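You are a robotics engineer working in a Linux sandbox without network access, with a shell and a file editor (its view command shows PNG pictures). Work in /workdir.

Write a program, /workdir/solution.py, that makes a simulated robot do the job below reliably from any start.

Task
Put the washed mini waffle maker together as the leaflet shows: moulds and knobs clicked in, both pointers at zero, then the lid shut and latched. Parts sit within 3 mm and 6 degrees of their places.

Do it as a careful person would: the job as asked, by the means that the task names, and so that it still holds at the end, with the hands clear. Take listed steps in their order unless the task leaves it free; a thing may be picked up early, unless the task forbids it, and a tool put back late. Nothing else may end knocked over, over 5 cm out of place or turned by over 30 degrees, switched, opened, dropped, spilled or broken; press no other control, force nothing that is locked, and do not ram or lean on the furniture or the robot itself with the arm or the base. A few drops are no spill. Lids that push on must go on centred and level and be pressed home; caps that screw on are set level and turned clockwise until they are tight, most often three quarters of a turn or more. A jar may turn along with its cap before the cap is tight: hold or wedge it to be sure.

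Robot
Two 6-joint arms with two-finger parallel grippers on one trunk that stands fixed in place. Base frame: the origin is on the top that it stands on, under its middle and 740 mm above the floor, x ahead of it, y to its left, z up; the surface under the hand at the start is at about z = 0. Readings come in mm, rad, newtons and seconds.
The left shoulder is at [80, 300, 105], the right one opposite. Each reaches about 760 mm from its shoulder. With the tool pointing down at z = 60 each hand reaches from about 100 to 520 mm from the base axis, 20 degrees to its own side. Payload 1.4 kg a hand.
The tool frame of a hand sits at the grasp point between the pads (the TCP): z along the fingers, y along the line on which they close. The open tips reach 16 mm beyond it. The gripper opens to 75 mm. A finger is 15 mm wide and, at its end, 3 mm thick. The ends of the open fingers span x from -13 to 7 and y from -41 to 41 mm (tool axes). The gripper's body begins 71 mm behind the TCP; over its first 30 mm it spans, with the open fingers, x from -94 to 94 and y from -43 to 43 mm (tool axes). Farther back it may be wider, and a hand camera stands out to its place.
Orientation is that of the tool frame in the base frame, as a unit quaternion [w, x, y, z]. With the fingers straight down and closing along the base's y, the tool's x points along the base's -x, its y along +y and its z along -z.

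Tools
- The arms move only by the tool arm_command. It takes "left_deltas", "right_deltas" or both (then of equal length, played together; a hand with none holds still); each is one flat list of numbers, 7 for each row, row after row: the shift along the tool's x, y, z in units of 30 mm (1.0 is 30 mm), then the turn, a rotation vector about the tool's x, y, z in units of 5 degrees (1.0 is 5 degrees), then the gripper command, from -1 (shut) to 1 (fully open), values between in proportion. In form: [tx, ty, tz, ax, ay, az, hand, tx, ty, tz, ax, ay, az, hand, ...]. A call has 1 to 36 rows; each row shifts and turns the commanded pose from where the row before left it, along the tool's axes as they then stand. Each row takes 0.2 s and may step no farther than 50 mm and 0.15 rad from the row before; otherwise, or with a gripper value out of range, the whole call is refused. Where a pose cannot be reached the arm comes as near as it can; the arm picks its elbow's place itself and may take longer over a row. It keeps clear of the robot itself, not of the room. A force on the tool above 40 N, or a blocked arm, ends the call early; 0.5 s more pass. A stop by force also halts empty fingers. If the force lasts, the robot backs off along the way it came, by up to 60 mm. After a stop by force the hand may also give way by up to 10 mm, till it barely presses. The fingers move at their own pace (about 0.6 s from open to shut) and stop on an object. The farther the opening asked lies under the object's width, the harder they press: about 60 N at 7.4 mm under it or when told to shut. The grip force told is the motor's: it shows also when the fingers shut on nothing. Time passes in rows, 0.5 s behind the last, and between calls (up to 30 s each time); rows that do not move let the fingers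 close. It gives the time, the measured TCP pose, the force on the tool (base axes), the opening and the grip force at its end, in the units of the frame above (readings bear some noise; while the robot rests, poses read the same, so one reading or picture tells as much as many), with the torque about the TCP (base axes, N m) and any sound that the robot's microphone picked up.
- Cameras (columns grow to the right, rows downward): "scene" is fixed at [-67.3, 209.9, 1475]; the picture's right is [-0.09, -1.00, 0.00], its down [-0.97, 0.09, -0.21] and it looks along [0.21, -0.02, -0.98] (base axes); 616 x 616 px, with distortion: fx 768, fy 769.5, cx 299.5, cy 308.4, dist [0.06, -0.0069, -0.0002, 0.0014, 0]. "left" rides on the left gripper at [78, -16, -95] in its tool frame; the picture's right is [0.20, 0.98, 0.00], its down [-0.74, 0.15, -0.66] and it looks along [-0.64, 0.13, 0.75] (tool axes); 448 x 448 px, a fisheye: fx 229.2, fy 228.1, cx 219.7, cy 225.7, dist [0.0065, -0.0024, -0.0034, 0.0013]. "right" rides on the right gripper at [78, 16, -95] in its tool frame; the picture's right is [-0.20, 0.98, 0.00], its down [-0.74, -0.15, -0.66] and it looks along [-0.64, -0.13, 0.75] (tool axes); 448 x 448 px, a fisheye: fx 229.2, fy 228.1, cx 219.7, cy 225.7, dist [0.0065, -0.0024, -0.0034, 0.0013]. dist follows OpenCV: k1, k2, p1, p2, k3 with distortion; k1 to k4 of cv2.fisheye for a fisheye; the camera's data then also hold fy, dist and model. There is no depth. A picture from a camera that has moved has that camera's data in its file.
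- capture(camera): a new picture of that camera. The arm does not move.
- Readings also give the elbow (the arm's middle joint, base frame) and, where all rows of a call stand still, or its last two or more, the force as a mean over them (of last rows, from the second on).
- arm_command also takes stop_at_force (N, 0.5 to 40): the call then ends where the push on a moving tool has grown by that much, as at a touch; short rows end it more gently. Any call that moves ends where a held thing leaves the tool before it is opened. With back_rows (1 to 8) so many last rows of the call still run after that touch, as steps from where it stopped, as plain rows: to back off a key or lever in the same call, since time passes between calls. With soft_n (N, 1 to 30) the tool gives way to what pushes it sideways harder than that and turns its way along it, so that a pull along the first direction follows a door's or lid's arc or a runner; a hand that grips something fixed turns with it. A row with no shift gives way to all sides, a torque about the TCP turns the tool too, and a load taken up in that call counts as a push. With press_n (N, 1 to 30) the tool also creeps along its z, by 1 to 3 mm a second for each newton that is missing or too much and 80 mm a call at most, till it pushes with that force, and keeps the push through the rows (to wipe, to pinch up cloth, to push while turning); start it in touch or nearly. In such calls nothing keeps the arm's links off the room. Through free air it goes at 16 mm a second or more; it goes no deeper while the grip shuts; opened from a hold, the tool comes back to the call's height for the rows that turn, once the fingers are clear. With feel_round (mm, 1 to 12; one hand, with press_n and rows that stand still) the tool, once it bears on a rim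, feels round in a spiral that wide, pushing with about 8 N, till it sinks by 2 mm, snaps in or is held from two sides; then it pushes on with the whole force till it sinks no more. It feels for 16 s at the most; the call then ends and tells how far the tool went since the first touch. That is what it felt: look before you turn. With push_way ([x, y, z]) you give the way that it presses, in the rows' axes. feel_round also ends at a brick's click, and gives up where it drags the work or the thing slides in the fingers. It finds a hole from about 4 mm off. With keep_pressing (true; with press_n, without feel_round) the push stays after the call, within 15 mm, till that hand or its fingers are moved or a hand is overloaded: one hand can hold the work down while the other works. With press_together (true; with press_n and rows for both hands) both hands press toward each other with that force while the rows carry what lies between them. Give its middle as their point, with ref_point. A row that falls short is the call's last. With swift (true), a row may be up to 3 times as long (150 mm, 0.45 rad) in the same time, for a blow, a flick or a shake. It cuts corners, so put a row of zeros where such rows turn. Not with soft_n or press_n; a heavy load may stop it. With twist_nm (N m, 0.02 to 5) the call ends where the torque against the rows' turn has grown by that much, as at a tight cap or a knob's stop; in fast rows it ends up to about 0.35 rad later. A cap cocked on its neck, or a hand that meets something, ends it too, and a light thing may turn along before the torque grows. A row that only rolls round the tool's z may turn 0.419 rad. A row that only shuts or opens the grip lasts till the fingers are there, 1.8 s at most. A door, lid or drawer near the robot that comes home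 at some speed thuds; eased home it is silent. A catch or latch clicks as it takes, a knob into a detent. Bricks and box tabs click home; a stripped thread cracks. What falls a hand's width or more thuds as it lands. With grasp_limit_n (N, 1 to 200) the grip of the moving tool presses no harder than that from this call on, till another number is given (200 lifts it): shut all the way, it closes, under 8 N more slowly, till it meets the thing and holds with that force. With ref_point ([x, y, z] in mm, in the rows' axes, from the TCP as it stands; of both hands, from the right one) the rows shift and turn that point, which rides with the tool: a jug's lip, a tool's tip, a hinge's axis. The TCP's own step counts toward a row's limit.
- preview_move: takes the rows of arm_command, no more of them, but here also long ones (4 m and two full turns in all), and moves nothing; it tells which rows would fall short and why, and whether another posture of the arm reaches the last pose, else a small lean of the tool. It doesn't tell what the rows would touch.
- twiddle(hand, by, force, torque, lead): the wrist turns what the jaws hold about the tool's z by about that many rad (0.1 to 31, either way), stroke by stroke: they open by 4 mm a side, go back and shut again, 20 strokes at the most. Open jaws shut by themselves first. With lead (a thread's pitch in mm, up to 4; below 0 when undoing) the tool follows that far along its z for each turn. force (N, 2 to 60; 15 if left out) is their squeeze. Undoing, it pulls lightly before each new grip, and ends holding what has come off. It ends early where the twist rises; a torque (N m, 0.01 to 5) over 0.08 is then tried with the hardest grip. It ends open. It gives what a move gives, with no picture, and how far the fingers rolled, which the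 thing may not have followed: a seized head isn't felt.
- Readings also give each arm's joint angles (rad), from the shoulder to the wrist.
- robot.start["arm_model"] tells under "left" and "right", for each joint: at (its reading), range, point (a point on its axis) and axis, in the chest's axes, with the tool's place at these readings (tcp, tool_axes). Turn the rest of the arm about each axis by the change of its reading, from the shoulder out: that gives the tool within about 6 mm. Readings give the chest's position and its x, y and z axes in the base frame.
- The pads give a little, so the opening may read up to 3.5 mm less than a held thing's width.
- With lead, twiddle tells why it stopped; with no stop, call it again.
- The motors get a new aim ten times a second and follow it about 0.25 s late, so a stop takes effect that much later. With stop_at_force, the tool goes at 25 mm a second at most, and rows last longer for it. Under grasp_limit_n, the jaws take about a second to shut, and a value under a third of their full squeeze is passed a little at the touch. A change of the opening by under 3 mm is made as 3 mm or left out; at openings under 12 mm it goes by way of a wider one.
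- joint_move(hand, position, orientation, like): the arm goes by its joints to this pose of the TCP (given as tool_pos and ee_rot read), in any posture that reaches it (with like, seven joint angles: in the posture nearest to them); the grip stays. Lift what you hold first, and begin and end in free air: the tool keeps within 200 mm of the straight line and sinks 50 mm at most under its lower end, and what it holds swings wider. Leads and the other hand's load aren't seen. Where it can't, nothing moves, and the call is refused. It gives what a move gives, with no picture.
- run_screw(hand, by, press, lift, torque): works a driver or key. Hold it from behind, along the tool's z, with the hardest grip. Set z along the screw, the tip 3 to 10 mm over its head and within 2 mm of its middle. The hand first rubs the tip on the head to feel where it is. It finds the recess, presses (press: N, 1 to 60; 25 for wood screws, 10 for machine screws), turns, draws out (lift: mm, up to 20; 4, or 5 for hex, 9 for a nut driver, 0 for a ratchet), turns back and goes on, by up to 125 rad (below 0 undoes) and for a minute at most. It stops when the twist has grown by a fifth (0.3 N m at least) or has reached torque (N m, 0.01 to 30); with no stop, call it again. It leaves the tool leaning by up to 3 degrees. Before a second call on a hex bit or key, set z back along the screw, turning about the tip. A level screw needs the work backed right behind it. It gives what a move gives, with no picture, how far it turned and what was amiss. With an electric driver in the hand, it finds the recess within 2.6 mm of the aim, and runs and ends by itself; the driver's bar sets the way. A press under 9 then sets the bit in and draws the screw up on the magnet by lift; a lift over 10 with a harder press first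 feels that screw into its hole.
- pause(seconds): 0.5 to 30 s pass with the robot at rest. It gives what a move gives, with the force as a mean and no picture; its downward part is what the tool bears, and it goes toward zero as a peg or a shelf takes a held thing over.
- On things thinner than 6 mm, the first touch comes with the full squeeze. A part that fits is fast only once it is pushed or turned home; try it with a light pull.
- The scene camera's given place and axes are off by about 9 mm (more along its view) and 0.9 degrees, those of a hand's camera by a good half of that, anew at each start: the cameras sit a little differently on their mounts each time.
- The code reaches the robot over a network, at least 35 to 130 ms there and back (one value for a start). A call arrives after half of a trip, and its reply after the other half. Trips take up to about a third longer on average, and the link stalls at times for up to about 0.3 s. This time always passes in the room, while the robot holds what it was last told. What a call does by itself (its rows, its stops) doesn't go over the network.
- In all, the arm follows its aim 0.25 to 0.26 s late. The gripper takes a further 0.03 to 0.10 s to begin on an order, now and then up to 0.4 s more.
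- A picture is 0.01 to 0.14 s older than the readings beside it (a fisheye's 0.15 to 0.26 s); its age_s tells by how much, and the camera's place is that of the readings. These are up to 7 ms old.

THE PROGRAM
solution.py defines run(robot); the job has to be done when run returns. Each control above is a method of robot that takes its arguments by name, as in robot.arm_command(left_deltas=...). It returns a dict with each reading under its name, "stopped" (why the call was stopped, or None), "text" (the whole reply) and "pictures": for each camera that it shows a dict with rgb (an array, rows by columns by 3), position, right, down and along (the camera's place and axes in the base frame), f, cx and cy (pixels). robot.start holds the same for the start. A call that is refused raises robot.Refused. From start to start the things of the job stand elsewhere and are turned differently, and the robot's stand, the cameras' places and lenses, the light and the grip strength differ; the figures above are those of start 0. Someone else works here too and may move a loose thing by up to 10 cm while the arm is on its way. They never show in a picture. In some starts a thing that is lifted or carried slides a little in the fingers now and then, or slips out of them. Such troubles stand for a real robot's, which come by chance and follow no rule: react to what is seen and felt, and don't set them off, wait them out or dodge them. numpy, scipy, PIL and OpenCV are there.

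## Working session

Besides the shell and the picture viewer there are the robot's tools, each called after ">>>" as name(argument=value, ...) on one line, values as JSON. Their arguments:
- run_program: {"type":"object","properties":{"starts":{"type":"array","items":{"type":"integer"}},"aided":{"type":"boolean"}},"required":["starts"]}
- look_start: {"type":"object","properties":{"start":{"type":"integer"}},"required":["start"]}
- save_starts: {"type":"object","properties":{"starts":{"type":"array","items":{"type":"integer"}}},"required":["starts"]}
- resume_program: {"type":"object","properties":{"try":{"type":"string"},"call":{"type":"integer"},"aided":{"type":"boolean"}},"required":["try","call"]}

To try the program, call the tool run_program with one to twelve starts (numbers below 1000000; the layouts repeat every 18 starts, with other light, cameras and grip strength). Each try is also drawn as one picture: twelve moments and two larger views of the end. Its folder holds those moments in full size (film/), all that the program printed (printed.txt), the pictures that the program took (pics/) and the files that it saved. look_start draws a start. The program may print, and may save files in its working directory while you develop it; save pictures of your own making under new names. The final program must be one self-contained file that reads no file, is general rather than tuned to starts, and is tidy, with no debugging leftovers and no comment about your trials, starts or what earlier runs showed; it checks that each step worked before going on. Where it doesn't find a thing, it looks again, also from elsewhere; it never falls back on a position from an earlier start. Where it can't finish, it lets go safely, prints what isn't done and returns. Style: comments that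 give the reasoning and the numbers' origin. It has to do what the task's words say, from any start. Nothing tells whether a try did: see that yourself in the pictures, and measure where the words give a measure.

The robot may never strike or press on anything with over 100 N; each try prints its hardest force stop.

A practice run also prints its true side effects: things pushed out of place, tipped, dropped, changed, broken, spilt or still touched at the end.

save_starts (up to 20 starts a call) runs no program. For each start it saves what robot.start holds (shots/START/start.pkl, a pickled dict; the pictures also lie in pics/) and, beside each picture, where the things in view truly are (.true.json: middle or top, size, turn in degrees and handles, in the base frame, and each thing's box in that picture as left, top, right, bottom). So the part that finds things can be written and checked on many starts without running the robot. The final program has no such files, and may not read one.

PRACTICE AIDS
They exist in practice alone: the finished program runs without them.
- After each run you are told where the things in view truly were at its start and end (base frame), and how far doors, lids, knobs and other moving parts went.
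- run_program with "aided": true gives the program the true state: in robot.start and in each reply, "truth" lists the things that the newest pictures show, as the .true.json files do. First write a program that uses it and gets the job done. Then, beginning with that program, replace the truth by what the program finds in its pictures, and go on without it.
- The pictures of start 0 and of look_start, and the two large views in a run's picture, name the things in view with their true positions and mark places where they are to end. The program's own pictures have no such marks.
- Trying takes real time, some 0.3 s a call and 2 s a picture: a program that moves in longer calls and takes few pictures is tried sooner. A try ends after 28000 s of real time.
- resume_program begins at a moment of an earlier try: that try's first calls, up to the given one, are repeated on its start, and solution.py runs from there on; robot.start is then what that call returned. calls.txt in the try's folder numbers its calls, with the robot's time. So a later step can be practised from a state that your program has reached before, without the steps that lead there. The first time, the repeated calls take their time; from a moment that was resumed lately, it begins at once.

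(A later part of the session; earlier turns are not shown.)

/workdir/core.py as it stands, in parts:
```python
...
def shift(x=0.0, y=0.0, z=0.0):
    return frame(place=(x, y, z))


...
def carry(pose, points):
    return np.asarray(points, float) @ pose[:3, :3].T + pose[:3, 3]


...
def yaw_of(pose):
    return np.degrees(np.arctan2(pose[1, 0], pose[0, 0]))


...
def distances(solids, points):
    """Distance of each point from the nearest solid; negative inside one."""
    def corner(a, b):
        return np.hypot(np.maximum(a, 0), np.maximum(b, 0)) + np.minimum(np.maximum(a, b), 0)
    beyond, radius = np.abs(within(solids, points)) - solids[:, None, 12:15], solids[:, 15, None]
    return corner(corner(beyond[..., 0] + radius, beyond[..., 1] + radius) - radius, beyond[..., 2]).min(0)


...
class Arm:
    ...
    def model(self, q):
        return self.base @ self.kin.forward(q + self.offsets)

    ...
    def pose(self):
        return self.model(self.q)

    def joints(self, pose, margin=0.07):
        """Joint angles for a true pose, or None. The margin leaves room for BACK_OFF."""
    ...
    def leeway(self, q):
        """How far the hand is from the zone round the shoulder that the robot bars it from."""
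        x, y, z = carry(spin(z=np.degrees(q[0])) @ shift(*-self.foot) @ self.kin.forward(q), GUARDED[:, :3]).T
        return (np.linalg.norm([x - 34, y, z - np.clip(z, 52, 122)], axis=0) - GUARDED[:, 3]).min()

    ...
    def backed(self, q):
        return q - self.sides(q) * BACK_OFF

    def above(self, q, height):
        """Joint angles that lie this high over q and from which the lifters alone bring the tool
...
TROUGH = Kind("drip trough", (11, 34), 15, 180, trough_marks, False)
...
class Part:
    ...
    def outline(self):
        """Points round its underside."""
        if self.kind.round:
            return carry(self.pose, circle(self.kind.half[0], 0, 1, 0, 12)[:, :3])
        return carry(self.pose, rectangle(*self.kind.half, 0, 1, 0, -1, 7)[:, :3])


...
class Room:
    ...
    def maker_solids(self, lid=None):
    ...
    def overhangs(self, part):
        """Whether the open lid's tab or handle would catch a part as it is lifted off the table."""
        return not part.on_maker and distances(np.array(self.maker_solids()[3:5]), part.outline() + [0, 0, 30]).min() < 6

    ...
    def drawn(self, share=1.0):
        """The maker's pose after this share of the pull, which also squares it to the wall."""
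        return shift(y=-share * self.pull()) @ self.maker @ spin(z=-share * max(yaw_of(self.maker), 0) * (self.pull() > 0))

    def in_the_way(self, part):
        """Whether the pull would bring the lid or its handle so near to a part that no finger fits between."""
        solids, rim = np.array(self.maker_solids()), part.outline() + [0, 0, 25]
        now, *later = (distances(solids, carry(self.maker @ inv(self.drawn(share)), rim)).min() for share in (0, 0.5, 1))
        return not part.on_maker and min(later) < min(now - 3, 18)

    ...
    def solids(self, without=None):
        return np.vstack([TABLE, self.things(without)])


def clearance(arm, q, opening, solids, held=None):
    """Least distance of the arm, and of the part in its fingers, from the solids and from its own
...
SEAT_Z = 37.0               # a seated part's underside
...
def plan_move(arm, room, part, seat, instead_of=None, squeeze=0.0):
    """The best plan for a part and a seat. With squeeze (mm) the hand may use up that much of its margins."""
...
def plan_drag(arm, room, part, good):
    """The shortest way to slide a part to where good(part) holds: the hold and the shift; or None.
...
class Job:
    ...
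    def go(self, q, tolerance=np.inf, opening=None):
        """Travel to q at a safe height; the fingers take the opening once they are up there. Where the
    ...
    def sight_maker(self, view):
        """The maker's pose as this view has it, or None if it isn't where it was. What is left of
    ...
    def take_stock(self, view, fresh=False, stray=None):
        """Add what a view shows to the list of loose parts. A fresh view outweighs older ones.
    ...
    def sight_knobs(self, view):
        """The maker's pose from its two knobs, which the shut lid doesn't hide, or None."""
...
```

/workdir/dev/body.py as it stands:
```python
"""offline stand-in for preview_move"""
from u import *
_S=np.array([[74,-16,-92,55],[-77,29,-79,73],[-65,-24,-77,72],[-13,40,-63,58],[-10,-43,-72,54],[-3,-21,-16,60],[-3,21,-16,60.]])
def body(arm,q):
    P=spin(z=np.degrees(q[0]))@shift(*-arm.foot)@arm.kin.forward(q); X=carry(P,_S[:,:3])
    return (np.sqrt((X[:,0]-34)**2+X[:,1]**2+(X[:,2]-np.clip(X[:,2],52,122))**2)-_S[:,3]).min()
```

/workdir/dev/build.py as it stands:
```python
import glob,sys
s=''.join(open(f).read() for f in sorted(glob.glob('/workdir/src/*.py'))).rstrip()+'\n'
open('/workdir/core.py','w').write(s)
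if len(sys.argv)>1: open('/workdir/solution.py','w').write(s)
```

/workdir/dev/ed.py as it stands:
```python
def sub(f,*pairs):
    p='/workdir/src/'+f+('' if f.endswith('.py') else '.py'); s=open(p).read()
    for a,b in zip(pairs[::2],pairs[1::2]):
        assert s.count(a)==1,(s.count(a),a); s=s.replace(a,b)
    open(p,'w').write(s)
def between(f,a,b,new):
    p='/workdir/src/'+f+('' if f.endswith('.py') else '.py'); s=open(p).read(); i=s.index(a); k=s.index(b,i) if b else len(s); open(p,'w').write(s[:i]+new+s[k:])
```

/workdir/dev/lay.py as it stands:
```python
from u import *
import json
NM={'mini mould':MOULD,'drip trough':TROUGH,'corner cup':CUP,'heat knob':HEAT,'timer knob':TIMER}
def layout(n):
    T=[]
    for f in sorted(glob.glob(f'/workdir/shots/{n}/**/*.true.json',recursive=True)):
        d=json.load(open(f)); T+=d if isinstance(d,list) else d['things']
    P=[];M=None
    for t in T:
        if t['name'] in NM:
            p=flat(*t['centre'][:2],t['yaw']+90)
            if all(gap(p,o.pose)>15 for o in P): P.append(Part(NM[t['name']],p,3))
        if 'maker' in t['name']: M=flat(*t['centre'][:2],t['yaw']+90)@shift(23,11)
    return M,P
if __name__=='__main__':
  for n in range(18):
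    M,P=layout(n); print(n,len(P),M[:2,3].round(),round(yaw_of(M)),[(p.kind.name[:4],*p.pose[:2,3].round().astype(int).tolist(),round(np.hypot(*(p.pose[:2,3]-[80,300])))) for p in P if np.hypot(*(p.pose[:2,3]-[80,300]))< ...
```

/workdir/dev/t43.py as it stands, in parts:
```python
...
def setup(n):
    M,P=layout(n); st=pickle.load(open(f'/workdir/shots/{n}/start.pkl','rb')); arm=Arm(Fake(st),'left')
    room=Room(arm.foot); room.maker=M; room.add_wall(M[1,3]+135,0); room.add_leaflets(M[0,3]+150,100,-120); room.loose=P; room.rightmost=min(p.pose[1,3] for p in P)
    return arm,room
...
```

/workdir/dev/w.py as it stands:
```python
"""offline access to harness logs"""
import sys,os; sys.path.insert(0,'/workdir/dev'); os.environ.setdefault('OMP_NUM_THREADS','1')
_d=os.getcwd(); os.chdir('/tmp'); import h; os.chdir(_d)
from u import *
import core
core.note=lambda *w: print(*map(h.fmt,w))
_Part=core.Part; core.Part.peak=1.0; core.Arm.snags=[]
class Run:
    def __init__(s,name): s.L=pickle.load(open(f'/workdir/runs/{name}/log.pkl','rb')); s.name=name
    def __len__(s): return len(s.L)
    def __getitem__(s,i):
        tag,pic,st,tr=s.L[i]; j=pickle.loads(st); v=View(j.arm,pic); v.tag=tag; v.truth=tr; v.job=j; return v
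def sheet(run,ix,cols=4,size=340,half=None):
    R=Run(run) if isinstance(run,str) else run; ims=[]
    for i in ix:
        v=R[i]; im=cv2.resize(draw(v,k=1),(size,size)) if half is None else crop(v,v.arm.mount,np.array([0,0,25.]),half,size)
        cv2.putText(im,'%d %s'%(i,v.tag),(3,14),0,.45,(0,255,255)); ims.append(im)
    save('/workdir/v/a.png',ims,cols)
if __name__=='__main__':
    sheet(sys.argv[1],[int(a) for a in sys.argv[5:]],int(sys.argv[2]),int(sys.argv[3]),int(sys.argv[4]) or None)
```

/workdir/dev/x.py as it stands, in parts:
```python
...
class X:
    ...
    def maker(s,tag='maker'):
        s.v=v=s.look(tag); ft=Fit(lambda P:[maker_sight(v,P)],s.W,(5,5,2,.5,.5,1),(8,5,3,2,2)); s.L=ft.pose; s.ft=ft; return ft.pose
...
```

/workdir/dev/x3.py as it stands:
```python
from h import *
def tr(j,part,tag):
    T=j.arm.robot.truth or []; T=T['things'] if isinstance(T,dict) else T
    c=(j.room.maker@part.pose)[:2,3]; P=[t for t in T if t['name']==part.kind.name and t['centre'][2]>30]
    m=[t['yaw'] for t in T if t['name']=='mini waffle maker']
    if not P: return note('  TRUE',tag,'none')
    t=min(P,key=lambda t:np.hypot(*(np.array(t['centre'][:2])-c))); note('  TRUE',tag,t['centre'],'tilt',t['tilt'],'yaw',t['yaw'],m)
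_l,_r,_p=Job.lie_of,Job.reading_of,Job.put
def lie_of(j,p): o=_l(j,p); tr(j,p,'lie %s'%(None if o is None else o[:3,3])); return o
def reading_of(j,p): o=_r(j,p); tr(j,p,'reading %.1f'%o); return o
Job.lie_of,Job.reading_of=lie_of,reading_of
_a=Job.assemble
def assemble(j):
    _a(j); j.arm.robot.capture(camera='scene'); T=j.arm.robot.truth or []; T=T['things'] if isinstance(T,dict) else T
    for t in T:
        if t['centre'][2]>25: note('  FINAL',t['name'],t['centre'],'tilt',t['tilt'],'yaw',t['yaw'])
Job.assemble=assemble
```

```bash
cd /workdir && cat > dev/t98.py <<'E'
from t43 import *
np.set_printoptions(precision=1,suppress=True,linewidth=200)
for n in range(18):
    arm,room=setup(n); room.wall=room.maker[1,3]+125
    S=np.array(room.maker_solids())
    for p in room.loose:
        if p.kind is MOULD: continue
        rim=p.outline()+[0,0,25]
        d=[distances(S,carry(room.maker@inv(room.drawn(s)),rim)).min() for s in (0,.5,1)]
        if min(d)<30: print(n,p.kind.name,carry(inv(room.maker),p.pose[:3,3]),np.array(d),room.in_the_way(p),room.overhangs(p))
E
python dev/t98.py
```

```text
0 drip trough [-138.4 -202.1    0. ] [16.  16.3 16.6] False False
0 corner cup [-139.4 -289.2    0. ] [38.2 30.1 25.9] False False
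0 corner cup [ -35.5 -339.6    0. ] [35.1 20.3  7.8] True False
0 heat knob [ -82.3 -319.3    0. ] [45.7 29.2 12.7] True False
2 drip trough [-142.9 -231.     0. ] [ 24.1   4.3 -11. ] True False
2 corner cup [-100.6 -315.6    0. ] [42.9 32.7 16.2] True False
3 drip trough [-138.  -186.3    0. ] [12.3  9.9 10.7] False False
3 corner cup [ -13.7 -302.9    0. ] [-4.1 -5.  -5. ] False True
4 drip trough [-149.  -199.7    0. ] [24.2 20.  15.8] True False
4 drip trough [-146.6 -285.9    0. ] [28.3 20.5 14.1] True False
4 corner cup [  12.9 -319.3    0. ] [12.4 -2.1 -4.3] True False
5 drip trough [-131.  -275.7    0. ] [18.4 10.8  3.3] True False
5 corner cup [-140.5 -209.1    0. ] [18.1 10.4  5.9] True False
5 corner cup [  24.1 -296.9    0. ] [ -5.   -1.4 -11. ] True True
6 corner cup [-139.4 -260.2    0. ] [25.4 25.4 26. ] False False
6 corner cup [  90.2 -301.2    0. ] [28.1 11.6 -4.9] True False
7 drip trough [-134.4 -158.4    0. ] [13.8  4.  -5. ] True False
7 drip trough [-150.4 -253.     0. ] [29.7 10.3 -7.2] True False
7 corner cup [ -98.2 -313.     0. ] [39.8 29.8 14.1] True False
7 corner cup [  68.1 -337.3    0. ] [51.1 41.1 25. ] False False
8 corner cup [-170.1 -195.6    0. ] [45.3 34.1 24.3] False False
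9 corner cup [ -45. -354.    0.] [51.6 37.3 24. ] False False
9 corner cup [ 112.3 -303.5    0. ] [33.8 19.   4.7] True False
10 drip trough [-136.2 -187.2    0. ] [11.9 10.2  8.6] True False
10 corner cup [ -76.4 -309.3    0. ] [36.1 20.8  5.5] True False
10 corner cup [  57.7 -308.     0. ] [26.7 17.  -0.7] True False
11 drip trough [-141.  -271.3    0. ] [28.  28.6 21.4] False False
11 corner cup [ -27.9 -301.3    0. ] [-0.3 -5.  -5.1] True True
11 corner cup [  45.9 -320.8    0. ] [24.1 13.8 10.7] True False
12 drip trough [-157.3 -148.3    0. ] [37.5 17.3  4. ] True False
12 corner cup [ -98.1 -296.4    0. ] [23.9 16.1 -4.9] True False
12 corner cup [   7.4 -323.9    0. ] [17.1 14.4  7.5] True False
13 drip trough [-142.2 -215.     0. ] [20.9 15.4  8.1] True False
13 corner cup [-170.4 -135.9    0. ] [52.1 38.8 26. ] False False
13 corner cup [-122.1 -298.7    0. ] [34.3 19.   4.5] True False
13 corner cup [ -37.5 -310.7    0. ] [10.4 -1.8 -5. ] True False
14 drip trough [-151. -230.    0.] [32.8 30.2 27.9] False False
14 corner cup [-193.  -77.    0.] [30. 29. 29.] False False
14 corner cup [ -82. -328.    0.] [54.5 38.  21.5] False False
15 drip trough [-139.  -263.3    0. ] [21.7  8.5 -3.4] True False
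16 drip trough [-141.6 -224.3    0. ] [19.1 19.6 20.2] False False
16 corner cup [-100.  -297.9    0. ] [25.2  9.1 -4.5] True False
17 drip trough [-142.1 -156.2    0. ] [20.  11.9  6.1] True False
17 drip trough [-157.6 -276.3    0. ] [38.8 27.2 16.7] True False
17 corner cup [   8.2 -330.9    0. ] [24.1  7.   3.6] True False
17 corner cup [ -64.6 -302.5    0. ] [29.  15.   0.5] True False
```

```bash
cd /workdir && python - <<'E'
import sys; sys.path.insert(0,'/workdir/dev')
from ed import *
sub('60_room','min(later) < min(now - 3, 18)','min(later) < np.clip(now - 3, 5, 18)')
E
python dev/build.py; sed -i 's/core.Arm.snags=\[\]/core.Arm.snags=[]; core.Arm.sag=np.zeros(6); core.Room.pulled=0.0/' dev/w.py
cat > dev/t99.py <<'E'
from w import *
np.set_printoptions(precision=1,suppress=True,linewidth=200)
R=Run('041_start94')
for i in range(142,min(len(R),148)):
    v=R[i]; print(i,v.tag,v.job.room.lid)
    if v.job.room.lid: v.job.sight_knobs(v)
R=Run('041_start92')
for i in (172,176): v=R[i]; print(i,v.tag); v.job.sight_maker(v)
R=Run('041_start96')
v=R[56]; j=v.job; arm=j.arm; room=j.room
found=j.take_stock(v,fresh=True)
part=[p for p in room.loose if p.kind is TROUGH][0]; print(part.pose[:3,3],yaw_of(part.pose))
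seat=shift(-84,0,SEAT_Z)
hold,way=plan_drag(arm,room,part,lambda there: plan_move(arm,room,there,seat,part).grip is not None)
print(hold.pose,hold.opening,hold.width,way)
q=arm.joints(hold.pose,0.03); print('goal q',q,arm.leeway(q))
def settle(q,tol,path):
    for i,p in enumerate(path+[arm.backed(q),q]): print(i,p,arm.model(p)[:3,3],'lee %.0f clr %.0f'%(arm.leeway(p),clearance(arm,p,hold.opening,room.solids())))
arm.settle=settle; arm.opening=hold.opening
j.go(arm.above(q,22),2)
E
python dev/t99.py; python dev/t81.py 3
```

```text
142 look_from<look_at_front 180.0
  knobs 0.93 68 [ 0.6  0.4 -0.1  0.  -0.  -0.1]
143 pinch<lift_flap 180.0
  knobs 0.78 65 [ 1.3 -0.4 -0.1  0.1 -0.1 -0.1]
144 push_flap<close 180.0
  knobs 0.77 33 [-0.6 -1.1  0.3  0.  -0.  -0.1]
145 look_from<look_at_front 180.0
  knobs 0.88 64 [-1.3  0.1  0.1  0.  -0.   0.1]
146 push_flap<close 180.0
  knobs 0.74 29 [ 1.3 -0.8  0.1  0.   0.  -0. ]
147 look_from<look_at_front 180.0
  knobs 0.88 64 [ 0.1  0.  -0.2 -0.  -0.   0. ]
172 line_up<put
  maker 0.43 213 [ 2.5 -0.4 -2.4  0.1  0.  -0.1] [0.7 0.4 0.4]
176 line_up<put
  maker 0.46 226 [ 3.1 -0.4 -2.3  0.1 -0.2 -0.2] [0.7 0.4 0.4]
[134.6 317.6  -0.1] 2.173610949442509
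[[ -0.5  -0.8  -0.1 150.9]
 [ -0.9   0.5  -0.  328.7]
 [  0.1   0.1  -1.   22.7]
 [  0.    0.    0.    1. ]] 36 None [ 32.8 110.2   0. ]
goal q [-0.5 -0.4  2.6  1.   1.6  0.6] 6.897909847430569
0 [-0.3  0.   2.   1.3  1.6  0.1] [222.7 344.   75. ] lee 60 clr 37
1 [-0.3  0.   2.   1.3  1.6  0.1] [224.2 344.4  90. ] lee 69 clr 52
2 [-0.3  0.   1.9  1.4  1.6  0.1] [224.2 344.4 105. ] lee 78 clr 67
3 [-0.3 -0.   2.   1.4  1.5  0.2] [223.  344.1 105.1] lee 79 clr 70
4 [-0.3 -0.   2.   1.4  1.5  0.3] [222.2 343.9 105.2] lee 81 clr 71
5 [-0.3 -0.1  2.   1.3  1.5  0.3] [221.8 343.9 105.2] lee 83 clr 70
6 [-0.4 -0.1  2.   1.3  1.5  0.4] [221.8 344.  105.2] lee 82 clr 69
7 [-0.4 -0.1  2.   1.3  1.5  0.5] [222.1 344.4 105.1] lee 81 clr 67
8 [-0.4 -0.2  2.1  1.3  1.5  0.6] [222.8 345.1 105. ] lee 80 clr 66
9 [-0.4 -0.2  2.1  1.3  1.5  0.7] [223.7 346.  105. ] lee 79 clr 65
10 [-0.5 -0.2  2.2  1.2  1.5  0.6] [210.3 342.2  90. ] lee 66 clr 60
11 [-0.5 -0.3  2.3  1.2  1.5  0.6] [181.4 334.1  75. ] lee 36 clr 33
12 [-0.5 -0.4  2.4  1.2  1.5  0.6] [155.9 326.9  61.7] lee 10 clr 7
13 [-0.5 -0.4  2.4  1.2  1.5  0.6] [155.9 326.9  61.7] lee 10 clr 7
14 [-0.5 -0.4  2.5  1.1  1.6  0.6] [150.6 328.4  44.8] lee 6 clr 3
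3: drip r118 drag 65 op 34 w 22 lean 24 c39; CRAMPED(corn) way corn r334 drag 65 op 38 w 26 lean 6 c38; (no time)  t18
```

```bash
cd /workdir && cat solution.py
```

```text
import sys; sys.path.insert(0,'/workdir/dev')
from x3 import *
def run(robot): session(robot,whole)
```

>>> run_program(starts=[108,110,111,112,113,114,117,118,119,120], aided=true)

```text
start 108: the program ran to its end; ended at 1467 s after 714 calls; force stops 0; side effects: none; picture: runs/042_start108/film.png
truly, at the start (base frame, mm): mini waffle maker middle [382.0, 513.0, 28.0], turned -92.0 degrees; drip trough middle [260.0, 326.0, 8.0], turned -91.0 degrees; drip trough middle [153.0, 271.0, 8.0], turned -58.0 degrees; corner cup middle [180.0, 443.0, 8.0], turned -62.0 degrees; corner cup middle [256.0, 239.0, 8.0], turned -72.0 degrees; corner cup middle [358.0, 185.0, 8.0], turned -87.0 degrees; corner cup middle [485.0, 183.0, 8.0], turned -100.0 degrees; mini mould middle [132.0, 112.0, 7.0], turned -80.0 degrees; mini mould middle [239.0, 34.0, 7.0], turned -120.0 degrees; mini mould middle [416.0, 185.0, 7.0], turned -95.0 degrees; mini mould middle [339.0, 13.0, 7.0], turned -100.0 degrees; mini mould middle [380.0, 90.0, 7.0], turned -81.0 degrees; mini mould middle [418.0, 4.0, 7.0], turned -90.0 degrees; mini mould middle [532.0, 89.0, 7.0], turned -96.0 degrees; mini mould middle [520.0, 10.0, 7.0], turned -98.0 degrees; heat knob middle [312.0, 207.0, 9.0], turned -92.0 degrees
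truly, at the end (base frame, mm): mini waffle maker middle [382.0, 476.0, 28.0], turned -93.0 degrees; drip trough middle [322.0, 488.0, 44.0], turned -93.0 degrees; corner cup middle [319.0, 429.0, 44.0], turned 31.0 degrees; heat knob middle [278.0, 537.0, 46.0], turned -92.0 degrees; timer knob middle [274.0, 443.0, 46.0], turned -93.0 degrees; raspberry middle [403.0, -170.0, 14.0], turned 63.0 degrees; big waffle middle [358.0, -410.0, 19.0], turned -90.0 degrees; raspberry middle [353.0, -170.0, 14.0], turned -78.0 degrees; breakfast plate middle [358.0, -410.0, 8.0], turned -90.0 degrees; blueberry middle [453.0, -170.0, 12.0], turned 94.0 degrees; raspberry middle [303.0, -170.0, 14.0], turned 141.0 degrees; blueberry middle [403.0, -121.0, 12.0], turned 0.0 degrees; raspberry middle [353.0, -121.0, 14.0], turned -31.0 degrees; fruit dish middle [378.0, -121.0, 6.0], turned -90.0 degrees; blueberry middle [453.0, -121.0, 12.0], turned 141.0 degrees; raspberry middle [253.0, -170.0, 14.0], turned 0.0 degrees
truly, parts that move: waffle maker lid turns from 0 (shut) to 180 (open) degrees: 180 at the start, -0 to 180 on the way, -0 at the end; lid latch turns from 0 (shut) to 90 (open) degrees: 90 at the start, -0 to 90 on the way, -0 at the end
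Trying again: the corner cup does not sit right
undone []
real 1562 cpu 122 pics 119

start 110: the program ran to its end; ended at 1520 s after 812 calls; force stops 0; side effects: none; picture: runs/042_start110/film.png
truly, at the start (base frame, mm): mini waffle maker middle [359.0, 398.0, 28.0], turned -81.0 degrees; drip trough middle [169.0, 285.0, 8.0], turned -91.0 degrees; drip trough middle [275.0, 162.0, 8.0], turned -74.0 degrees; corner cup middle [206.0, 182.0, 8.0], turned -66.0 degrees; corner cup middle [123.0, 168.0, 8.0], turned -78.0 degrees; corner cup middle [330.0, 85.0, 8.0], turned -94.0 degrees; corner cup middle [491.0, 65.0, 8.0], turned -102.0 degrees; mini mould middle [140.0, 70.0, 7.0], turned -105.0 degrees; mini mould middle [136.0, -92.0, 7.0], turned -105.0 degrees; mini mould middle [334.0, -15.0, 7.0], turned -93.0 degrees; mini mould middle [249.0, -17.0, 7.0], turned -78.0 degrees; mini mould middle [422.0, 87.0, 7.0], turned -64.0 degrees; mini mould middle [384.0, -99.0, 7.0], turned -103.0 degrees; mini mould middle [567.0, 3.0, 7.0], turned -105.0 degrees; mini mould middle [464.0, -44.0, 7.0], turned -94.0 degrees; heat knob middle [230.0, 94.0, 9.0], turned -95.0 degrees
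truly, at the end (base frame, mm): mini waffle maker middle [370.0, 373.0, 28.0], turned -91.0 degrees; drip trough middle [310.0, 384.0, 44.0], turned -91.0 degrees; corner cup middle [311.0, 441.0, 44.0], turned -28.0 degrees; heat knob middle [265.0, 431.0, 46.0], turned -91.0 degrees; timer knob middle [263.0, 337.0, 46.0], turned -92.0 degrees; raspberry middle [403.0, -270.0, 14.0], turned 63.0 degrees; raspberry middle [353.0, -270.0, 14.0], turned -78.0 degrees; blueberry middle [453.0, -270.0, 12.0], turned 94.0 degrees; blueberry middle [403.0, -221.0, 12.0], turned 0.0 degrees; raspberry middle [353.0, -221.0, 14.0], turned -31.0 degrees; fruit dish middle [378.0, -221.0, 6.0], turned -90.0 degrees; blueberry middle [453.0, -221.0, 12.0], turned 141.0 degrees; raspberry middle [303.0, -270.0, 14.0], turned 141.0 degrees; raspberry middle [303.0, -221.0, 14.0], turned -172.0 degrees; blueberry middle [403.0, -172.0, 12.0], turned 47.0 degrees; butter ball middle [503.0, -221.0, 13.0], turned 0.0 degrees
truly, parts that move: waffle maker lid turns from 0 (shut) to 180 (open) degrees: 180 at the start, 180 to 180 on the way, 180 at the end
undone []
real 1659 cpu 126 pics 126

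start 111: the program ran to its end; ended at 1378 s after 700 calls; force stops 0; side effects: none; picture: runs/042_start111/film.png
truly, at the start (base frame, mm): mini waffle maker middle [389.0, 508.0, 28.0], turned -93.0 degrees; drip trough middle [265.0, 339.0, 8.0], turned -80.0 degrees; drip trough middle [163.0, 243.0, 8.0], turned -107.0 degrees; corner cup middle [174.0, 451.0, 8.0], turned -64.0 degrees; corner cup middle [223.0, 263.0, 8.0], turned -51.0 degrees; corner cup middle [260.0, 204.0, 8.0], turned -85.0 degrees; corner cup middle [383.0, 216.0, 8.0], turned -79.0 degrees; mini mould middle [145.0, 125.0, 7.0], turned -98.0 degrees; mini mould middle [223.0, 61.0, 7.0], turned -93.0 degrees; mini mould middle [325.0, 80.0, 7.0], turned -91.0 degrees; mini mould middle [334.0, 1.0, 7.0], turned -90.0 degrees; mini mould middle [402.0, 94.0, 7.0], turned -81.0 degrees; mini mould middle [410.0, 2.0, 7.0], turned -93.0 degrees; mini mould middle [501.0, 81.0, 7.0], turned -78.0 degrees; mini mould middle [606.0, 11.0, 7.0], turned -73.0 degrees; heat knob middle [331.0, 168.0, 9.0], turned -61.0 degrees
truly, at the end (base frame, mm): mini waffle maker middle [389.0, 472.0, 28.0], turned -93.0 degrees; drip trough middle [330.0, 484.0, 44.0], turned -94.0 degrees; corner cup middle [327.0, 426.0, 44.0], turned 76.0 degrees; heat knob middle [286.0, 533.0, 46.0], turned -91.0 degrees; timer knob middle [282.0, 439.0, 46.0], turned -93.0 degrees; big waffle middle [358.0, -410.0, 19.0], turned -90.0 degrees; raspberry middle [403.0, -170.0, 14.0], turned 63.0 degrees; raspberry middle [353.0, -170.0, 14.0], turned -78.0 degrees; breakfast plate middle [358.0, -410.0, 8.0], turned -90.0 degrees; blueberry middle [453.0, -170.0, 12.0],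 turned 94.0 degrees; raspberry middle [303.0, -170.0, 14.0], turned 141.0 degrees; blueberry middle [403.0, -121.0, 12.0], turned 0.0 degrees; raspberry middle [353.0, -121.0, 14.0], turned -31.0 degrees; fruit dish middle [378.0, -121.0, 6.0], turned -90.0 degrees; blueberry middle [453.0, -121.0, 12.0], turned 141.0 degrees; raspberry middle [253.0, -170.0, 14.0], turned 0.0 degrees
truly, parts that move: waffle maker lid turns from 0 (shut) to 180 (open) degrees: 180 at the start, -0 to 180 on the way, -0 at the end
Trying again: the corner cup does not sit right
undone []
real 1488 cpu 123 pics 121

start 112: the program ran to its end; ended at 2093 s after 1062 calls; force stops 1, the hardest at 40 N; side effects: none; picture: runs/042_start112/film.png
truly, at the start (base frame, mm): mini waffle maker middle [390.0, 415.0, 28.0], turned -87.0 degrees; drip trough middle [274.0, 220.0, 8.0], turned -91.0 degrees; drip trough middle [281.0, 134.0, 8.0], turned -98.0 degrees; corner cup middle [202.0, 230.0, 8.0], turned -65.0 degrees; corner cup middle [225.0, 130.0, 8.0], turned -58.0 degrees; corner cup middle [442.0, 109.0, 8.0], turned -97.0 degrees; corner cup middle [411.0, 35.0, 8.0], turned -91.0 degrees; mini mould middle [166.0, 36.0, 7.0], turned -93.0 degrees; mini mould middle [155.0, -100.0, 7.0], turned -117.0 degrees; mini mould middle [258.0, -9.0, 7.0], turned -70.0 degrees; mini mould middle [272.0, -102.0, 7.0], turned -91.0 degrees; mini mould middle [430.0, -26.0, 7.0], turned -88.0 degrees; mini mould middle [408.0, -99.0, 7.0], turned -84.0 degrees; mini mould middle [553.0, -19.0, 7.0], turned -93.0 degrees; mini mould middle [518.0, -97.0, 7.0], turned -102.0 degrees; heat knob middle [356.0, 1.0, 9.0], turned -66.0 degrees
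truly, at the end (base frame, mm): mini waffle maker middle [395.0, 382.0, 28.0], turned -92.0 degrees; drip trough middle [335.0, 392.0, 44.0], turned -92.0 degrees; heat knob middle [290.0, 440.0, 46.0], turned -92.0 degrees; timer knob middle [288.0, 346.0, 46.0], turned -92.0 degrees; raspberry middle [403.0, -270.0, 14.0], turned 63.0 degrees; raspberry middle [353.0, -270.0, 14.0], turned -78.0 degrees; blueberry middle [453.0, -270.0, 12.0], turned 94.0 degrees; blueberry middle [403.0, -221.0, 12.0], turned 0.0 degrees; raspberry middle [353.0, -221.0, 14.0], turned -31.0 degrees; fruit dish middle [378.0, -221.0, 6.0], turned -90.0 degrees; blueberry middle [453.0, -221.0, 12.0], turned 141.0 degrees; raspberry middle [303.0, -270.0, 14.0], turned 141.0 degrees; raspberry middle [303.0, -221.0, 14.0], turned -172.0 degrees; blueberry middle [403.0, -172.0, 12.0], turned 47.0 degrees; butter ball middle [503.0, -221.0, 13.0], turned 0.0 degrees; raspberry middle [353.0, -172.0, 14.0], turned 16.0 degrees
truly, parts that move: waffle maker lid turns from 0 (shut) to 180 (open) degrees: 180 at the start, -0 to 180 on the way, -0 at the end; lid latch turns from 0 (shut) to 90 (open) degrees: 90 at the start, 0 to 90 on the way, 0 at the end
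Trying again: the mould does not go into its seat
Trying again: the corner cup has shifted in the fingers
Trying again: the corner cup has shifted in the fingers
Trying again: the corner cup has shifted in the fingers
Trying again: the corner cup has shifted in the fingers
Trying again: the corner cup has shifted in the fingers
undone []
real 2269 cpu 182 pics 164

start 113: the program ran to its end; ended at 1943 s after 936 calls; force stops 0; side effects: none; picture: runs/042_start113/film.png
truly, at the start (base frame, mm): mini waffle maker middle [361.0, 416.0, 28.0], turned -87.0 degrees; drip trough middle [176.0, 295.0, 8.0], turned -116.0 degrees; drip trough middle [267.0, 146.0, 8.0], turned -86.0 degrees; corner cup middle [254.0, 212.0, 8.0], turned -77.0 degrees; corner cup middle [207.0, 219.0, 8.0], turned -102.0 degrees; corner cup middle [340.0, 63.0, 8.0], turned -117.0 degrees; corner cup middle [423.0, 133.0, 8.0], turned -86.0 degrees; mini mould middle [151.0, -4.0, 7.0], turned -99.0 degrees; mini mould middle [258.0, -98.0, 7.0], turned -93.0 degrees; mini mould middle [240.0, -19.0, 7.0], turned -100.0 degrees; mini mould middle [340.0, -102.0, 7.0], turned -89.0 degrees; mini mould middle [410.0, 50.0, 7.0], turned -111.0 degrees; mini mould middle [428.0, -63.0, 7.0], turned -96.0 degrees; mini mould middle [607.0, 3.0, 7.0], turned -82.0 degrees; mini mould middle [529.0, -82.0, 7.0], turned -105.0 degrees; heat knob middle [190.0, 160.0, 9.0], turned -73.0 degrees
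truly, at the end (base frame, mm): mini waffle maker middle [367.0, 382.0, 28.0], turned -92.0 degrees; drip trough middle [307.0, 392.0, 44.0], turned -92.0 degrees; drip trough middle [474.0, 388.0, 44.0], turned -92.0 degrees; corner cup middle [511.0, 384.0, 13.0], turned 95.0 degrees; corner cup middle [257.0, 72.0, 8.0], turned -163.0 degrees; corner cup middle [448.0, 277.0, 55.0], turned 43.0 degrees; corner cup middle [473.0, 329.0, 44.0], turned 1.0 degrees; mini mould middle [425.0, 354.0, 43.0], turned -1.0 degrees; mini mould middle [355.0, 356.0, 43.0], turned -2.0 degrees; mini mould middle [357.0, 426.0, 43.0], turned -2.0 degrees; mini mould middle [421.0, 240.0, 43.0], turned -1.0 degrees; mini mould middle [427.0, 424.0, 43.0], turned -91.0 degrees; mini mould middle [419.0, 170.0, 43.0], turned -92.0 degrees; mini mould middle [349.0, 172.0, 43.0], turned -92.0 degrees; mini mould middle [352.0, 242.0, 43.0], turned -92.0 degrees; heat knob middle [190.0, 160.0, 9.0], turned -73.0 degrees
Trying again: the corner cup does not sit right
Trying again: the left arm was stopped: stopped in row 7 (left hand): the held thing left the tool; the commanded pose is now the measured one
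Trying again: the corner cup does not sit right
Trying again: the corner cup has slipped from the fingers
Trying again: the corner cup stays 12 mm over its seat
Trying again: the left arm was stopped: stopped in row 6 (left hand): the held thing left the tool; the commanded pose is now the measured one
Trying again: the corner cup does not come to rest over its seat
Trying again: the corner cup stays 14 mm over its seat
Trying again: the corner cup stays 15 mm over its seat
Trying again: the corner cup stays 14 mm over its seat
Stopped: a corner cup could not be put into its seat
undone ['corner cup (4) not seated', 'heat knob (1) not seated', 'timer knob (1) not seated', 'lid not shut', 'lid not latched']
real 2193 cpu 189 pics 143

start 114: the program ran to its end; ended at 1440 s after 743 calls; force stops 9, the hardest at 40 N; side effects: none; picture: runs/042_start114/film.png
truly, at the start (base frame, mm): mini waffle maker middle [382.0, 488.0, 28.0], turned -92.0 degrees; drip trough middle [185.0, 434.0, 8.0], turned -89.0 degrees; drip trough middle [146.0, 312.0, 8.0], turned -88.0 degrees; corner cup middle [226.0, 325.0, 8.0], turned -70.0 degrees; corner cup middle [163.0, 203.0, 8.0], turned -56.0 degrees; corner cup middle [257.0, 243.0, 8.0], turned -62.0 degrees; corner cup middle [485.0, 194.0, 8.0], turned -94.0 degrees; mini mould middle [264.0, 93.0, 7.0], turned -90.0 degrees; mini mould middle [132.0, 120.0, 7.0], turned -101.0 degrees; mini mould middle [409.0, 163.0, 7.0], turned -99.0 degrees; mini mould middle [327.0, 10.0, 7.0], turned -82.0 degrees; mini mould middle [383.0, 86.0, 7.0], turned -94.0 degrees; mini mould middle [415.0, 8.0, 7.0], turned -93.0 degrees; mini mould middle [495.0, 99.0, 7.0], turned -87.0 degrees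; mini mould middle [584.0, 63.0, 7.0], turned -76.0 degrees; heat knob middle [229.0, 187.0, 9.0], turned -72.0 degrees
truly, at the end (base frame, mm): mini waffle maker middle [382.0, 467.0, 28.0], turned -92.0 degrees; drip trough middle [322.0, 478.0, 44.0], turned -92.0 degrees; corner cup middle [320.0, 420.0, 44.0], turned 64.0 degrees; corner cup middle [488.0, 415.0, 44.0], turned -37.0 degrees; mini mould middle [370.0, 441.0, 43.0], turned -2.0 degrees; mini mould middle [370.0, 441.0, 58.0], turned 88.0 degrees; mini mould middle [440.0, 439.0, 43.0], turned -91.0 degrees; mini mould middle [440.0, 439.0, 58.0], turned 88.0 degrees; heat knob middle [277.0, 526.0, 46.0], turned -91.0 degrees; timer knob middle [274.0, 432.0, 46.0], turned -92.0 degrees; raspberry middle [403.0, -170.0, 14.0], turned 63.0 degrees; big waffle middle [358.0, -410.0, 19.0], turned -90.0 degrees; raspberry middle [353.0, -170.0, 14.0], turned -78.0 degrees; breakfast plate middle [358.0, -410.0, 8.0], turned -90.0 degrees; blueberry middle [453.0, -170.0, 12.0], turned 94.0 degrees; raspberry middle [303.0, -170.0, 14.0], turned 141.0 degrees
Trying again: the fingers met something over the mould
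Trying again: the arm does not reach (575, 68, 28)
undone []
real 1574 cpu 146 pics 129

start 117: the program ran to its end; ended at 1275 s after 630 calls; force stops 0; side effects: none; picture: runs/042_start117/film.png
truly, at the start (base frame, mm): mini waffle maker middle [373.0, 486.0, 28.0], turned -92.0 degrees; drip trough middle [158.0, 309.0, 8.0], turned -94.0 degrees; corner cup middle [212.0, 331.0, 8.0], turned -88.0 degrees; corner cup middle [238.0, 246.0, 8.0], turned -127.0 degrees; corner cup middle [339.0, 144.0, 8.0], turned -96.0 degrees; corner cup middle [498.0, 189.0, 8.0], turned -93.0 degrees; mini mould middle [150.0, 134.0, 7.0], turned -62.0 degrees; mini mould middle [161.0, 19.0, 7.0], turned -66.0 degrees; mini mould middle [276.0, 79.0, 7.0], turned -96.0 degrees; mini mould middle [288.0, 5.0, 7.0], turned -93.0 degrees; mini mould middle [407.0, 139.0, 7.0], turned -116.0 degrees; mini mould middle [399.0, 45.0, 7.0], turned -113.0 degrees; mini mould middle [582.0, 121.0, 7.0], turned -104.0 degrees; mini mould middle [569.0, 28.0, 7.0], turned -120.0 degrees; heat knob middle [183.0, 206.0, 9.0], turned -118.0 degrees; timer knob middle [235.0, 161.0, 9.0], turned -93.0 degrees
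truly, at the end (base frame, mm): mini waffle maker middle [342.0, 432.0, 28.0], turned -82.0 degrees; drip trough middle [282.0, 433.0, 44.0], turned -82.0 degrees; corner cup middle [274.0, 491.0, 44.0], turned 1.0 degrees; corner cup middle [456.0, 397.0, 44.0], turned 1.0 degrees; corner cup middle [289.0, 375.0, 44.0], turned 18.0 degrees; mini mould middle [404.0, 414.0, 43.0], turned 8.0 degrees; heat knob middle [230.0, 473.0, 46.0], turned -81.0 degrees; timer knob middle [242.0, 380.0, 46.0], turned -83.0 degrees; big waffle middle [358.0, -410.0, 19.0], turned -90.0 degrees; raspberry middle [403.0, -170.0, 14.0], turned 63.0 degrees; raspberry middle [353.0, -170.0, 14.0], turned -78.0 degrees; breakfast plate middle [358.0, -410.0, 8.0], turned -90.0 degrees; blueberry middle [453.0, -170.0, 12.0], turned 94.0 degrees; raspberry middle [303.0, -170.0, 14.0], turned 141.0 degrees; blueberry middle [403.0, -121.0, 12.0], turned 0.0 degrees; raspberry middle [353.0, -121.0, 14.0], turned -31.0 degrees
undone []
real 1375 cpu 121 pics 111

start 118: the program ran to its end; ended at 1323 s after 719 calls; force stops 0; side effects: none; picture: runs/042_start118/film.png
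truly, at the start (base frame, mm): mini waffle maker middle [371.0, 412.0, 28.0], turned -88.0 degrees; drip trough middle [264.0, 232.0, 8.0], turned -95.0 degrees; drip trough middle [135.0, 220.0, 8.0], turned -57.0 degrees; corner cup middle [328.0, 112.0, 8.0], turned -114.0 degrees; corner cup middle [188.0, 107.0, 8.0], turned -86.0 degrees; corner cup middle [462.0, 118.0, 8.0], turned -76.0 degrees; corner cup middle [497.0, 61.0, 8.0], turned -117.0 degrees; mini mould middle [127.0, 34.0, 7.0], turned -67.0 degrees; mini mould middle [181.0, -80.0, 7.0], turned -113.0 degrees; mini mould middle [328.0, -22.0, 7.0], turned -95.0 degrees; mini mould middle [323.0, -102.0, 7.0], turned -90.0 degrees; mini mould middle [413.0, 42.0, 7.0], turned -60.0 degrees; mini mould middle [418.0, -67.0, 7.0], turned -97.0 degrees; mini mould middle [576.0, -5.0, 7.0], turned -63.0 degrees; mini mould middle [583.0, -114.0, 7.0], turned -110.0 degrees; heat knob middle [107.0, 154.0, 9.0], turned -99.0 degrees
truly, at the end (base frame, mm): mini waffle maker middle [370.0, 412.0, 28.0], turned -88.0 degrees; drip trough middle [264.0, 232.0, 8.0], turned -95.0 degrees; drip trough middle [135.0, 220.0, 8.0], turned -57.0 degrees; corner cup middle [328.0, 112.0, 8.0], turned -114.0 degrees; corner cup middle [188.0, 107.0, 8.0], turned -86.0 degrees; corner cup middle [462.0, 118.0, 8.0], turned -76.0 degrees; corner cup middle [497.0, 61.0, 8.0], turned -117.0 degrees; mini mould middle [179.0, 22.0, 7.0], turned -21.0 degrees; mini mould middle [181.0, -80.0, 7.0], turned -113.0 degrees; mini mould middle [328.0, -22.0, 7.0], turned -95.0 degrees; mini mould middle [323.0, -102.0, 7.0], turned -90.0 degrees; mini mould middle [413.0, 42.0, 7.0], turned -60.0 degrees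; mini mould middle [418.0, -67.0, 7.0], turned -97.0 degrees; mini mould middle [576.0, -5.0, 7.0], turned -63.0 degrees; mini mould middle [583.0, -114.0, 7.0], turned -110.0 degrees; heat knob middle [107.0, 154.0, 9.0], turned -99.0 degrees
Trying again: the mould has shifted in the fingers
Trying again: the mould does not go into its seat
Trying again: the mould does not go into its seat
Trying again: the mould has shifted in the fingers
Trying again: the mould does not go into its seat
Trying again: the mould does not go into its seat
Trying again: the mould has shifted in the fingers
Trying again: the mould has shifted in the fingers
Trying again: the mould does not go into its seat
Trying again: the mould has shifted in the fingers
Stopped: a mould could not be put into its seat
undone ['mould (8) not seated', 'drip trough (2) not seated', 'corner cup (4) not seated', 'heat knob (1) not seated', 'timer knob (1) not seated', 'lid not shut', 'lid not latched']
real 1552 cpu 69 pics 89

start 119: the program ran to its end; ended at 838 s after 310 calls; force stops 0; side effects: none; picture: runs/042_start119/film.png
truly, at the start (base frame, mm): mini waffle maker middle [388.0, 477.0, 28.0], turned -92.0 degrees; drip trough middle [202.0, 415.0, 8.0], turned -98.0 degrees; drip trough middle [261.0, 221.0, 8.0], turned -92.0 degrees; corner cup middle [139.0, 417.0, 8.0], turned -118.0 degrees; corner cup middle [175.0, 299.0, 8.0], turned -110.0 degrees; corner cup middle [373.0, 187.0, 8.0], turned -101.0 degrees; corner cup middle [446.0, 165.0, 8.0], turned -111.0 degrees; mini mould middle [208.0, 92.0, 7.0], turned -82.0 degrees; mini mould middle [196.0, 14.0, 7.0], turned -97.0 degrees; mini mould middle [337.0, 77.0, 7.0], turned -99.0 degrees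; mini mould middle [333.0, 4.0, 7.0], turned -90.0 degrees; mini mould middle [432.0, 83.0, 7.0], turned -88.0 degrees; mini mould middle [423.0, 7.0, 7.0], turned -91.0 degrees; mini mould middle [625.0, 100.0, 7.0], turned -101.0 degrees; mini mould middle [537.0, 71.0, 7.0], turned -124.0 degrees; heat knob middle [215.0, 184.0, 9.0], turned -100.0 degrees
truly, at the end (base frame, mm): mini waffle maker middle [388.0, 477.0, 28.0], turned -92.0 degrees; drip trough middle [261.0, 221.0, 8.0], turned -92.0 degrees; corner cup middle [175.0, 299.0, 8.0], turned -110.0 degrees; corner cup middle [373.0, 187.0, 8.0], turned -101.0 degrees; corner cup middle [446.0, 165.0, 8.0], turned -111.0 degrees; mini mould middle [379.0, 521.0, 43.0], turned -2.0 degrees; mini mould middle [449.0, 518.0, 43.0], turned -2.0 degrees; mini mould middle [446.0, 448.0, 43.0], turned -92.0 degrees; mini mould middle [376.0, 451.0, 43.0], turned -2.0 degrees; mini mould middle [441.0, 334.0, 43.0], turned -92.0 degrees; mini mould middle [438.0, 264.0, 43.0], turned -92.0 degrees; mini mould middle [685.0, 39.0, 7.0], turned -114.0 degrees; mini mould middle [371.0, 337.0, 43.0], turned -92.0 degrees; heat knob middle [215.0, 184.0, 9.0], turned -100.0 degrees; timer knob middle [275.0, 141.0, 9.0], turned -102.0 degrees; big waffle middle [358.0, -410.0, 19.0], turned -90.0 degrees
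Trying again: the mould is not seen under the hand
Stopped: a mould could not be put into its seat
undone ['mould (1) not seated', 'drip trough (2) not seated', 'corner cup (4) not seated', 'heat knob (1) not seated', 'timer knob (1) not seated', 'lid not shut', 'lid not latched']
real 989 cpu 215 pics 90

start 120: the program ran to its end; ended at 1385 s after 697 calls; force stops 0; side effects: none; picture: runs/042_start120/film.png
truly, at the start (base frame, mm): mini waffle maker middle [367.0, 491.0, 28.0], turned -77.0 degrees; drip trough middle [267.0, 327.0, 8.0], turned -90.0 degrees; drip trough middle [157.0, 322.0, 8.0], turned -104.0 degrees; corner cup middle [138.0, 447.0, 8.0], turned -83.0 degrees; corner cup middle [205.0, 229.0, 8.0], turned -109.0 degrees; corner cup middle [358.0, 196.0, 8.0], turned -115.0 degrees; corner cup middle [467.0, 193.0, 8.0], turned -111.0 degrees; mini mould middle [128.0, 160.0, 7.0], turned -66.0 degrees; mini mould middle [188.0, 54.0, 7.0], turned -79.0 degrees; mini mould middle [304.0, 86.0, 7.0], turned -105.0 degrees; mini mould middle [344.0, -1.0, 7.0], turned -93.0 degrees; mini mould middle [411.0, 97.0, 7.0], turned -101.0 degrees; mini mould middle [416.0, 17.0, 7.0], turned -89.0 degrees; mini mould middle [489.0, 90.0, 7.0], turned -97.0 degrees; mini mould middle [602.0, 18.0, 7.0], turned -81.0 degrees; heat knob middle [211.0, 156.0, 9.0], turned -96.0 degrees
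truly, at the end (base frame, mm): mini waffle maker middle [378.0, 462.0, 28.0], turned -93.0 degrees; drip trough middle [319.0, 474.0, 44.0], turned -93.0 degrees; heat knob middle [275.0, 524.0, 46.0], turned -93.0 degrees; timer knob middle [270.0, 430.0, 46.0], turned -93.0 degrees; big waffle middle [358.0, -410.0, 19.0], turned -90.0 degrees; raspberry middle [403.0, -170.0, 14.0], turned 63.0 degrees; raspberry middle [353.0, -170.0, 14.0], turned -78.0 degrees; breakfast plate middle [358.0, -410.0, 8.0], turned -90.0 degrees; blueberry middle [453.0, -170.0, 12.0], turned 94.0 degrees; raspberry middle [303.0, -170.0, 14.0], turned 141.0 degrees; blueberry middle [403.0, -121.0, 12.0], turned 0.0 degrees; raspberry middle [353.0, -121.0, 14.0], turned -31.0 degrees; fruit dish middle [378.0, -121.0, 6.0], turned -90.0 degrees; blueberry middle [453.0, -121.0, 12.0], turned 141.0 degrees; raspberry middle [253.0, -170.0, 14.0], turned 0.0 degrees; raspberry middle [303.0, -121.0, 14.0], turned -172.0 degrees
truly, parts that move: waffle maker lid turns from 0 (shut) to 180 (open) degrees: 180 at the start, -0 to 180 on the way, -0 at the end
Trying again: the corner cup has shifted in the fingers
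undone []
real 1530 cpu 127 pics 118
```

```bash
cd /workdir; sed -n 1,70p runs/042_start118/notes.txt | cut -c1-130
```

```text
2 p-1   TEXT arm_command left joints allow a turn about the tool's z of: [2.094, -2.094]
3 p-1   TEXT capture taken
29 p13 calibrated 5 0.71
29 p13 maker [398.  422.5] 1.87 wall 528.80
29 p13 (moul 133.00 36.00 1.30) (heat 112.00 154.00 1.60) (moul 334.00 -19.00 2.20) (moul 591.00 -114.00 0.60) (moul 331.00 -101.0
29 p13 STATE x t 67.60
31 p14 mould [35. 35.] from [133.3  34.1] cost 19.59 pitch 20.00
34 p15   refit 0.89 106 [ 0.3  1.8  1.4  0.  -0.   0.1]
37 p15   came down [-0.2  1.7  1.7] [1, 2]
38 p15   gripped 52.90 [-2.2 -0.5  1.1  0.2 -0.1  0.1]
42 p16   held 0.87 83 2 [-0.2  0.5 -0.6  0.1  0.6 -0.1]
42 p16   maker 0.84 72 [ 2.  -0.5 -0.8 -0.3 -0.4 -0.1] [0.2 0.3 0.3]
44 p17   held 0.74 70 2 [-0.4  0.6 -0.3  0.2  0.2 -0.1]
44 p17   maker 0.97 89 [-0.3  0.  -0.7 -0.3 -0.4  0.2] [0.1 0.2 0.2]
48 p17   down [ 0.4  0.1  1.4  0.1  0.4 -0.1]
49 p17   press 12 [-1.7 -0.1  0.6  0.1  2.  -0.1] 0
50 p17   press 20 [-2.4  0.2 -0.4  0.3  4.2 -0.3] 0
51 p17   press 25 [-2.9  0.3 -1.2  0.6  6.  -0.4] 0
52 p17   press 30 [-3.1  0.2 -1.8  0.9  7.9 -0.4] 0
53 p17     eased [-5.8 -7.3 11.7]
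59 p18   held 0.88 91 2 [-0.4  0.5 -0.4  0.3 -5.   0. ]
59 p18   maker 0.85 73 [-0.1 -0.6 -1.  -0.6 -0.4 -0. ] [0.2 0.3 0.4]
61 p19   held 0.72 74 2 [-0.6  0.6 -0.2  0.1 -4.7 -0.1]
61 p19   maker 0.96 80 [ 0.4  0.9 -1.3 -0.  -0.3  0. ] [0.1 0.2 0.3]
65 p19   down [ 0.5  0.1  2.2 -0.   0.6  0. ]
66 p19   press 12 [-0.8  0.4  1.3  0.1  2.   0. ] 0
67 p19   press 20 [-2.  -0.2  0.5  0.4  4.9 -0.1] 0
68 p19   press 25 [-2.7  0.  -0.2  0.6  6.7 -0.3] 0
69 p19   press 30 [-2.5 -0.7 -2.7  0.6  7.4 -0.3] 0
70 p19     eased [-7.2 -4.6 10.2]
77 p20   held 0.75 77 2 [-0.7  0.5 -0.2  0.2 -6.7  0. ]
77 p20 TROUBLE the mould has shifted in the fingers
79 p20 set down at [187.3  23.9]
84 p20   set [ 1.  -1.3  4.2]
92 p21 mould [35. 35.] from [186.5  23.7] cost 19.62 pitch 20.00
96 p22   refit 0.92 110 [ 1.   1.6  1.6 -0.  -0.   0.2]
98 p22   came down [-2.1  0.1  1. ] [1, 2]
99 p22   gripped 52.90 [-2.2  0.6  0.3  0.2  0.  -0.1]
103 p23   held 0.80 82 2 [-0.5  0.7  0.4 -0.  -0.3 -0.2]
103 p23   maker 0.86 76 [-0.3 -0.9 -0.9 -0.4 -0.4 -0.2] [0.2 0.3 0.3]
105 p24   held 0.83 79 2 [-0.1  0.5 -0.2  0.2  0.4  0. ]
105 p24   maker 0.93 85 [ 0.1  0.7 -1.  -0.3 -0.3  0.1] [0.1 0.2 0.3]
109 p24   down [-0.4 -0.1  2.1 -0.1  0.2  0.2]
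110 p24   press 12 [-1.7  0.1  1.  -0.1  1.8  0. ] 0
111 p24   press 20 [-2.5 -0.2  0.3 -0.1  4.1 -0.2] 0
112 p24   press 25 [-2.9 -0.1 -0.6  0.3  5.9 -0.3] 0
113 p24   press 30 [-3.5 -0.2 -1.2  0.6  7.8 -0.3] 0
114 p24     eased [-5.9 -7.5 10.6]
121 p25   held 0.86 89 2 [-0.5  0.6  0.1  0.3 -4.8 -0. ]
121 p25   maker 0.82 70 [-0.1 -0.3 -1.1 -0.4 -0.3 -0.2] [0.2 0.3 0.4]
123 p26   held 0.70 72 2 [-0.5  0.6  0.   0.1 -5.7  0. ]
123 p26   maker 0.95 77 [ 0.4  0.3 -1.2 -0.1 -0.3  0.3] [0.1 0.2 0.3]
125 p26   down [ 0.3 -0.1  1.9  0.1  0.7  0.1]
126 p26   press 12 [-0.5  0.6  1.   0.1  2.2  0. ] 0
127 p26   press 20 [-1.8 -0.2  0.6  0.5  5.3  0.1] 0
128 p26   press 25 [-1.9 -0.1  0.4  0.6  6.6 -0.3] 0
129 p26   press 30 [-1.9 -0.3 -1.1  0.8  6.8 -0.2] 0
130 p26     eased [-8.3 -3.6  9.4]
137 p27   held 0.80 82 2 [-0.5  0.6  0.1  0.2 -5.5 -0.1]
137 p27   maker 0.88 76 [-0.6 -0.6 -1.4 -0.3 -0.2 -0.2] [0.2 0.3 0.3]
139 p28   held 0.71 73 2 [-0.4  0.5 -0.1  0.2 -5.1 -0. ]
139 p28   maker 0.98 84 [ 0.3  0.4 -1.3 -0.2 -0.3  0.2] [0.1 0.2 0.3]
140 p28   down [-0.6 -0.   2.1  0.   0.7 -0. ]
141 p28   press 12 [-2.3 -0.   1.1 -0.2  2.2 -0.1] 0
142 p28   press 20 [-2.7 -0.1  0.7  0.2  4.9 -0.2] 0
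143 p28   press 25 [-2.7  0.1  0.4  0.5  6.5 -0.3] 0
144 p28   press 30 [-2.7 -0.3 -1.8  0.4  7.2 -0.6] 0
145 p28     eased [-5.8 -6.7 11.5]
150 p28 TROUBLE the mould does not go into its seat
155 p28 set down at [187.  24.]
```

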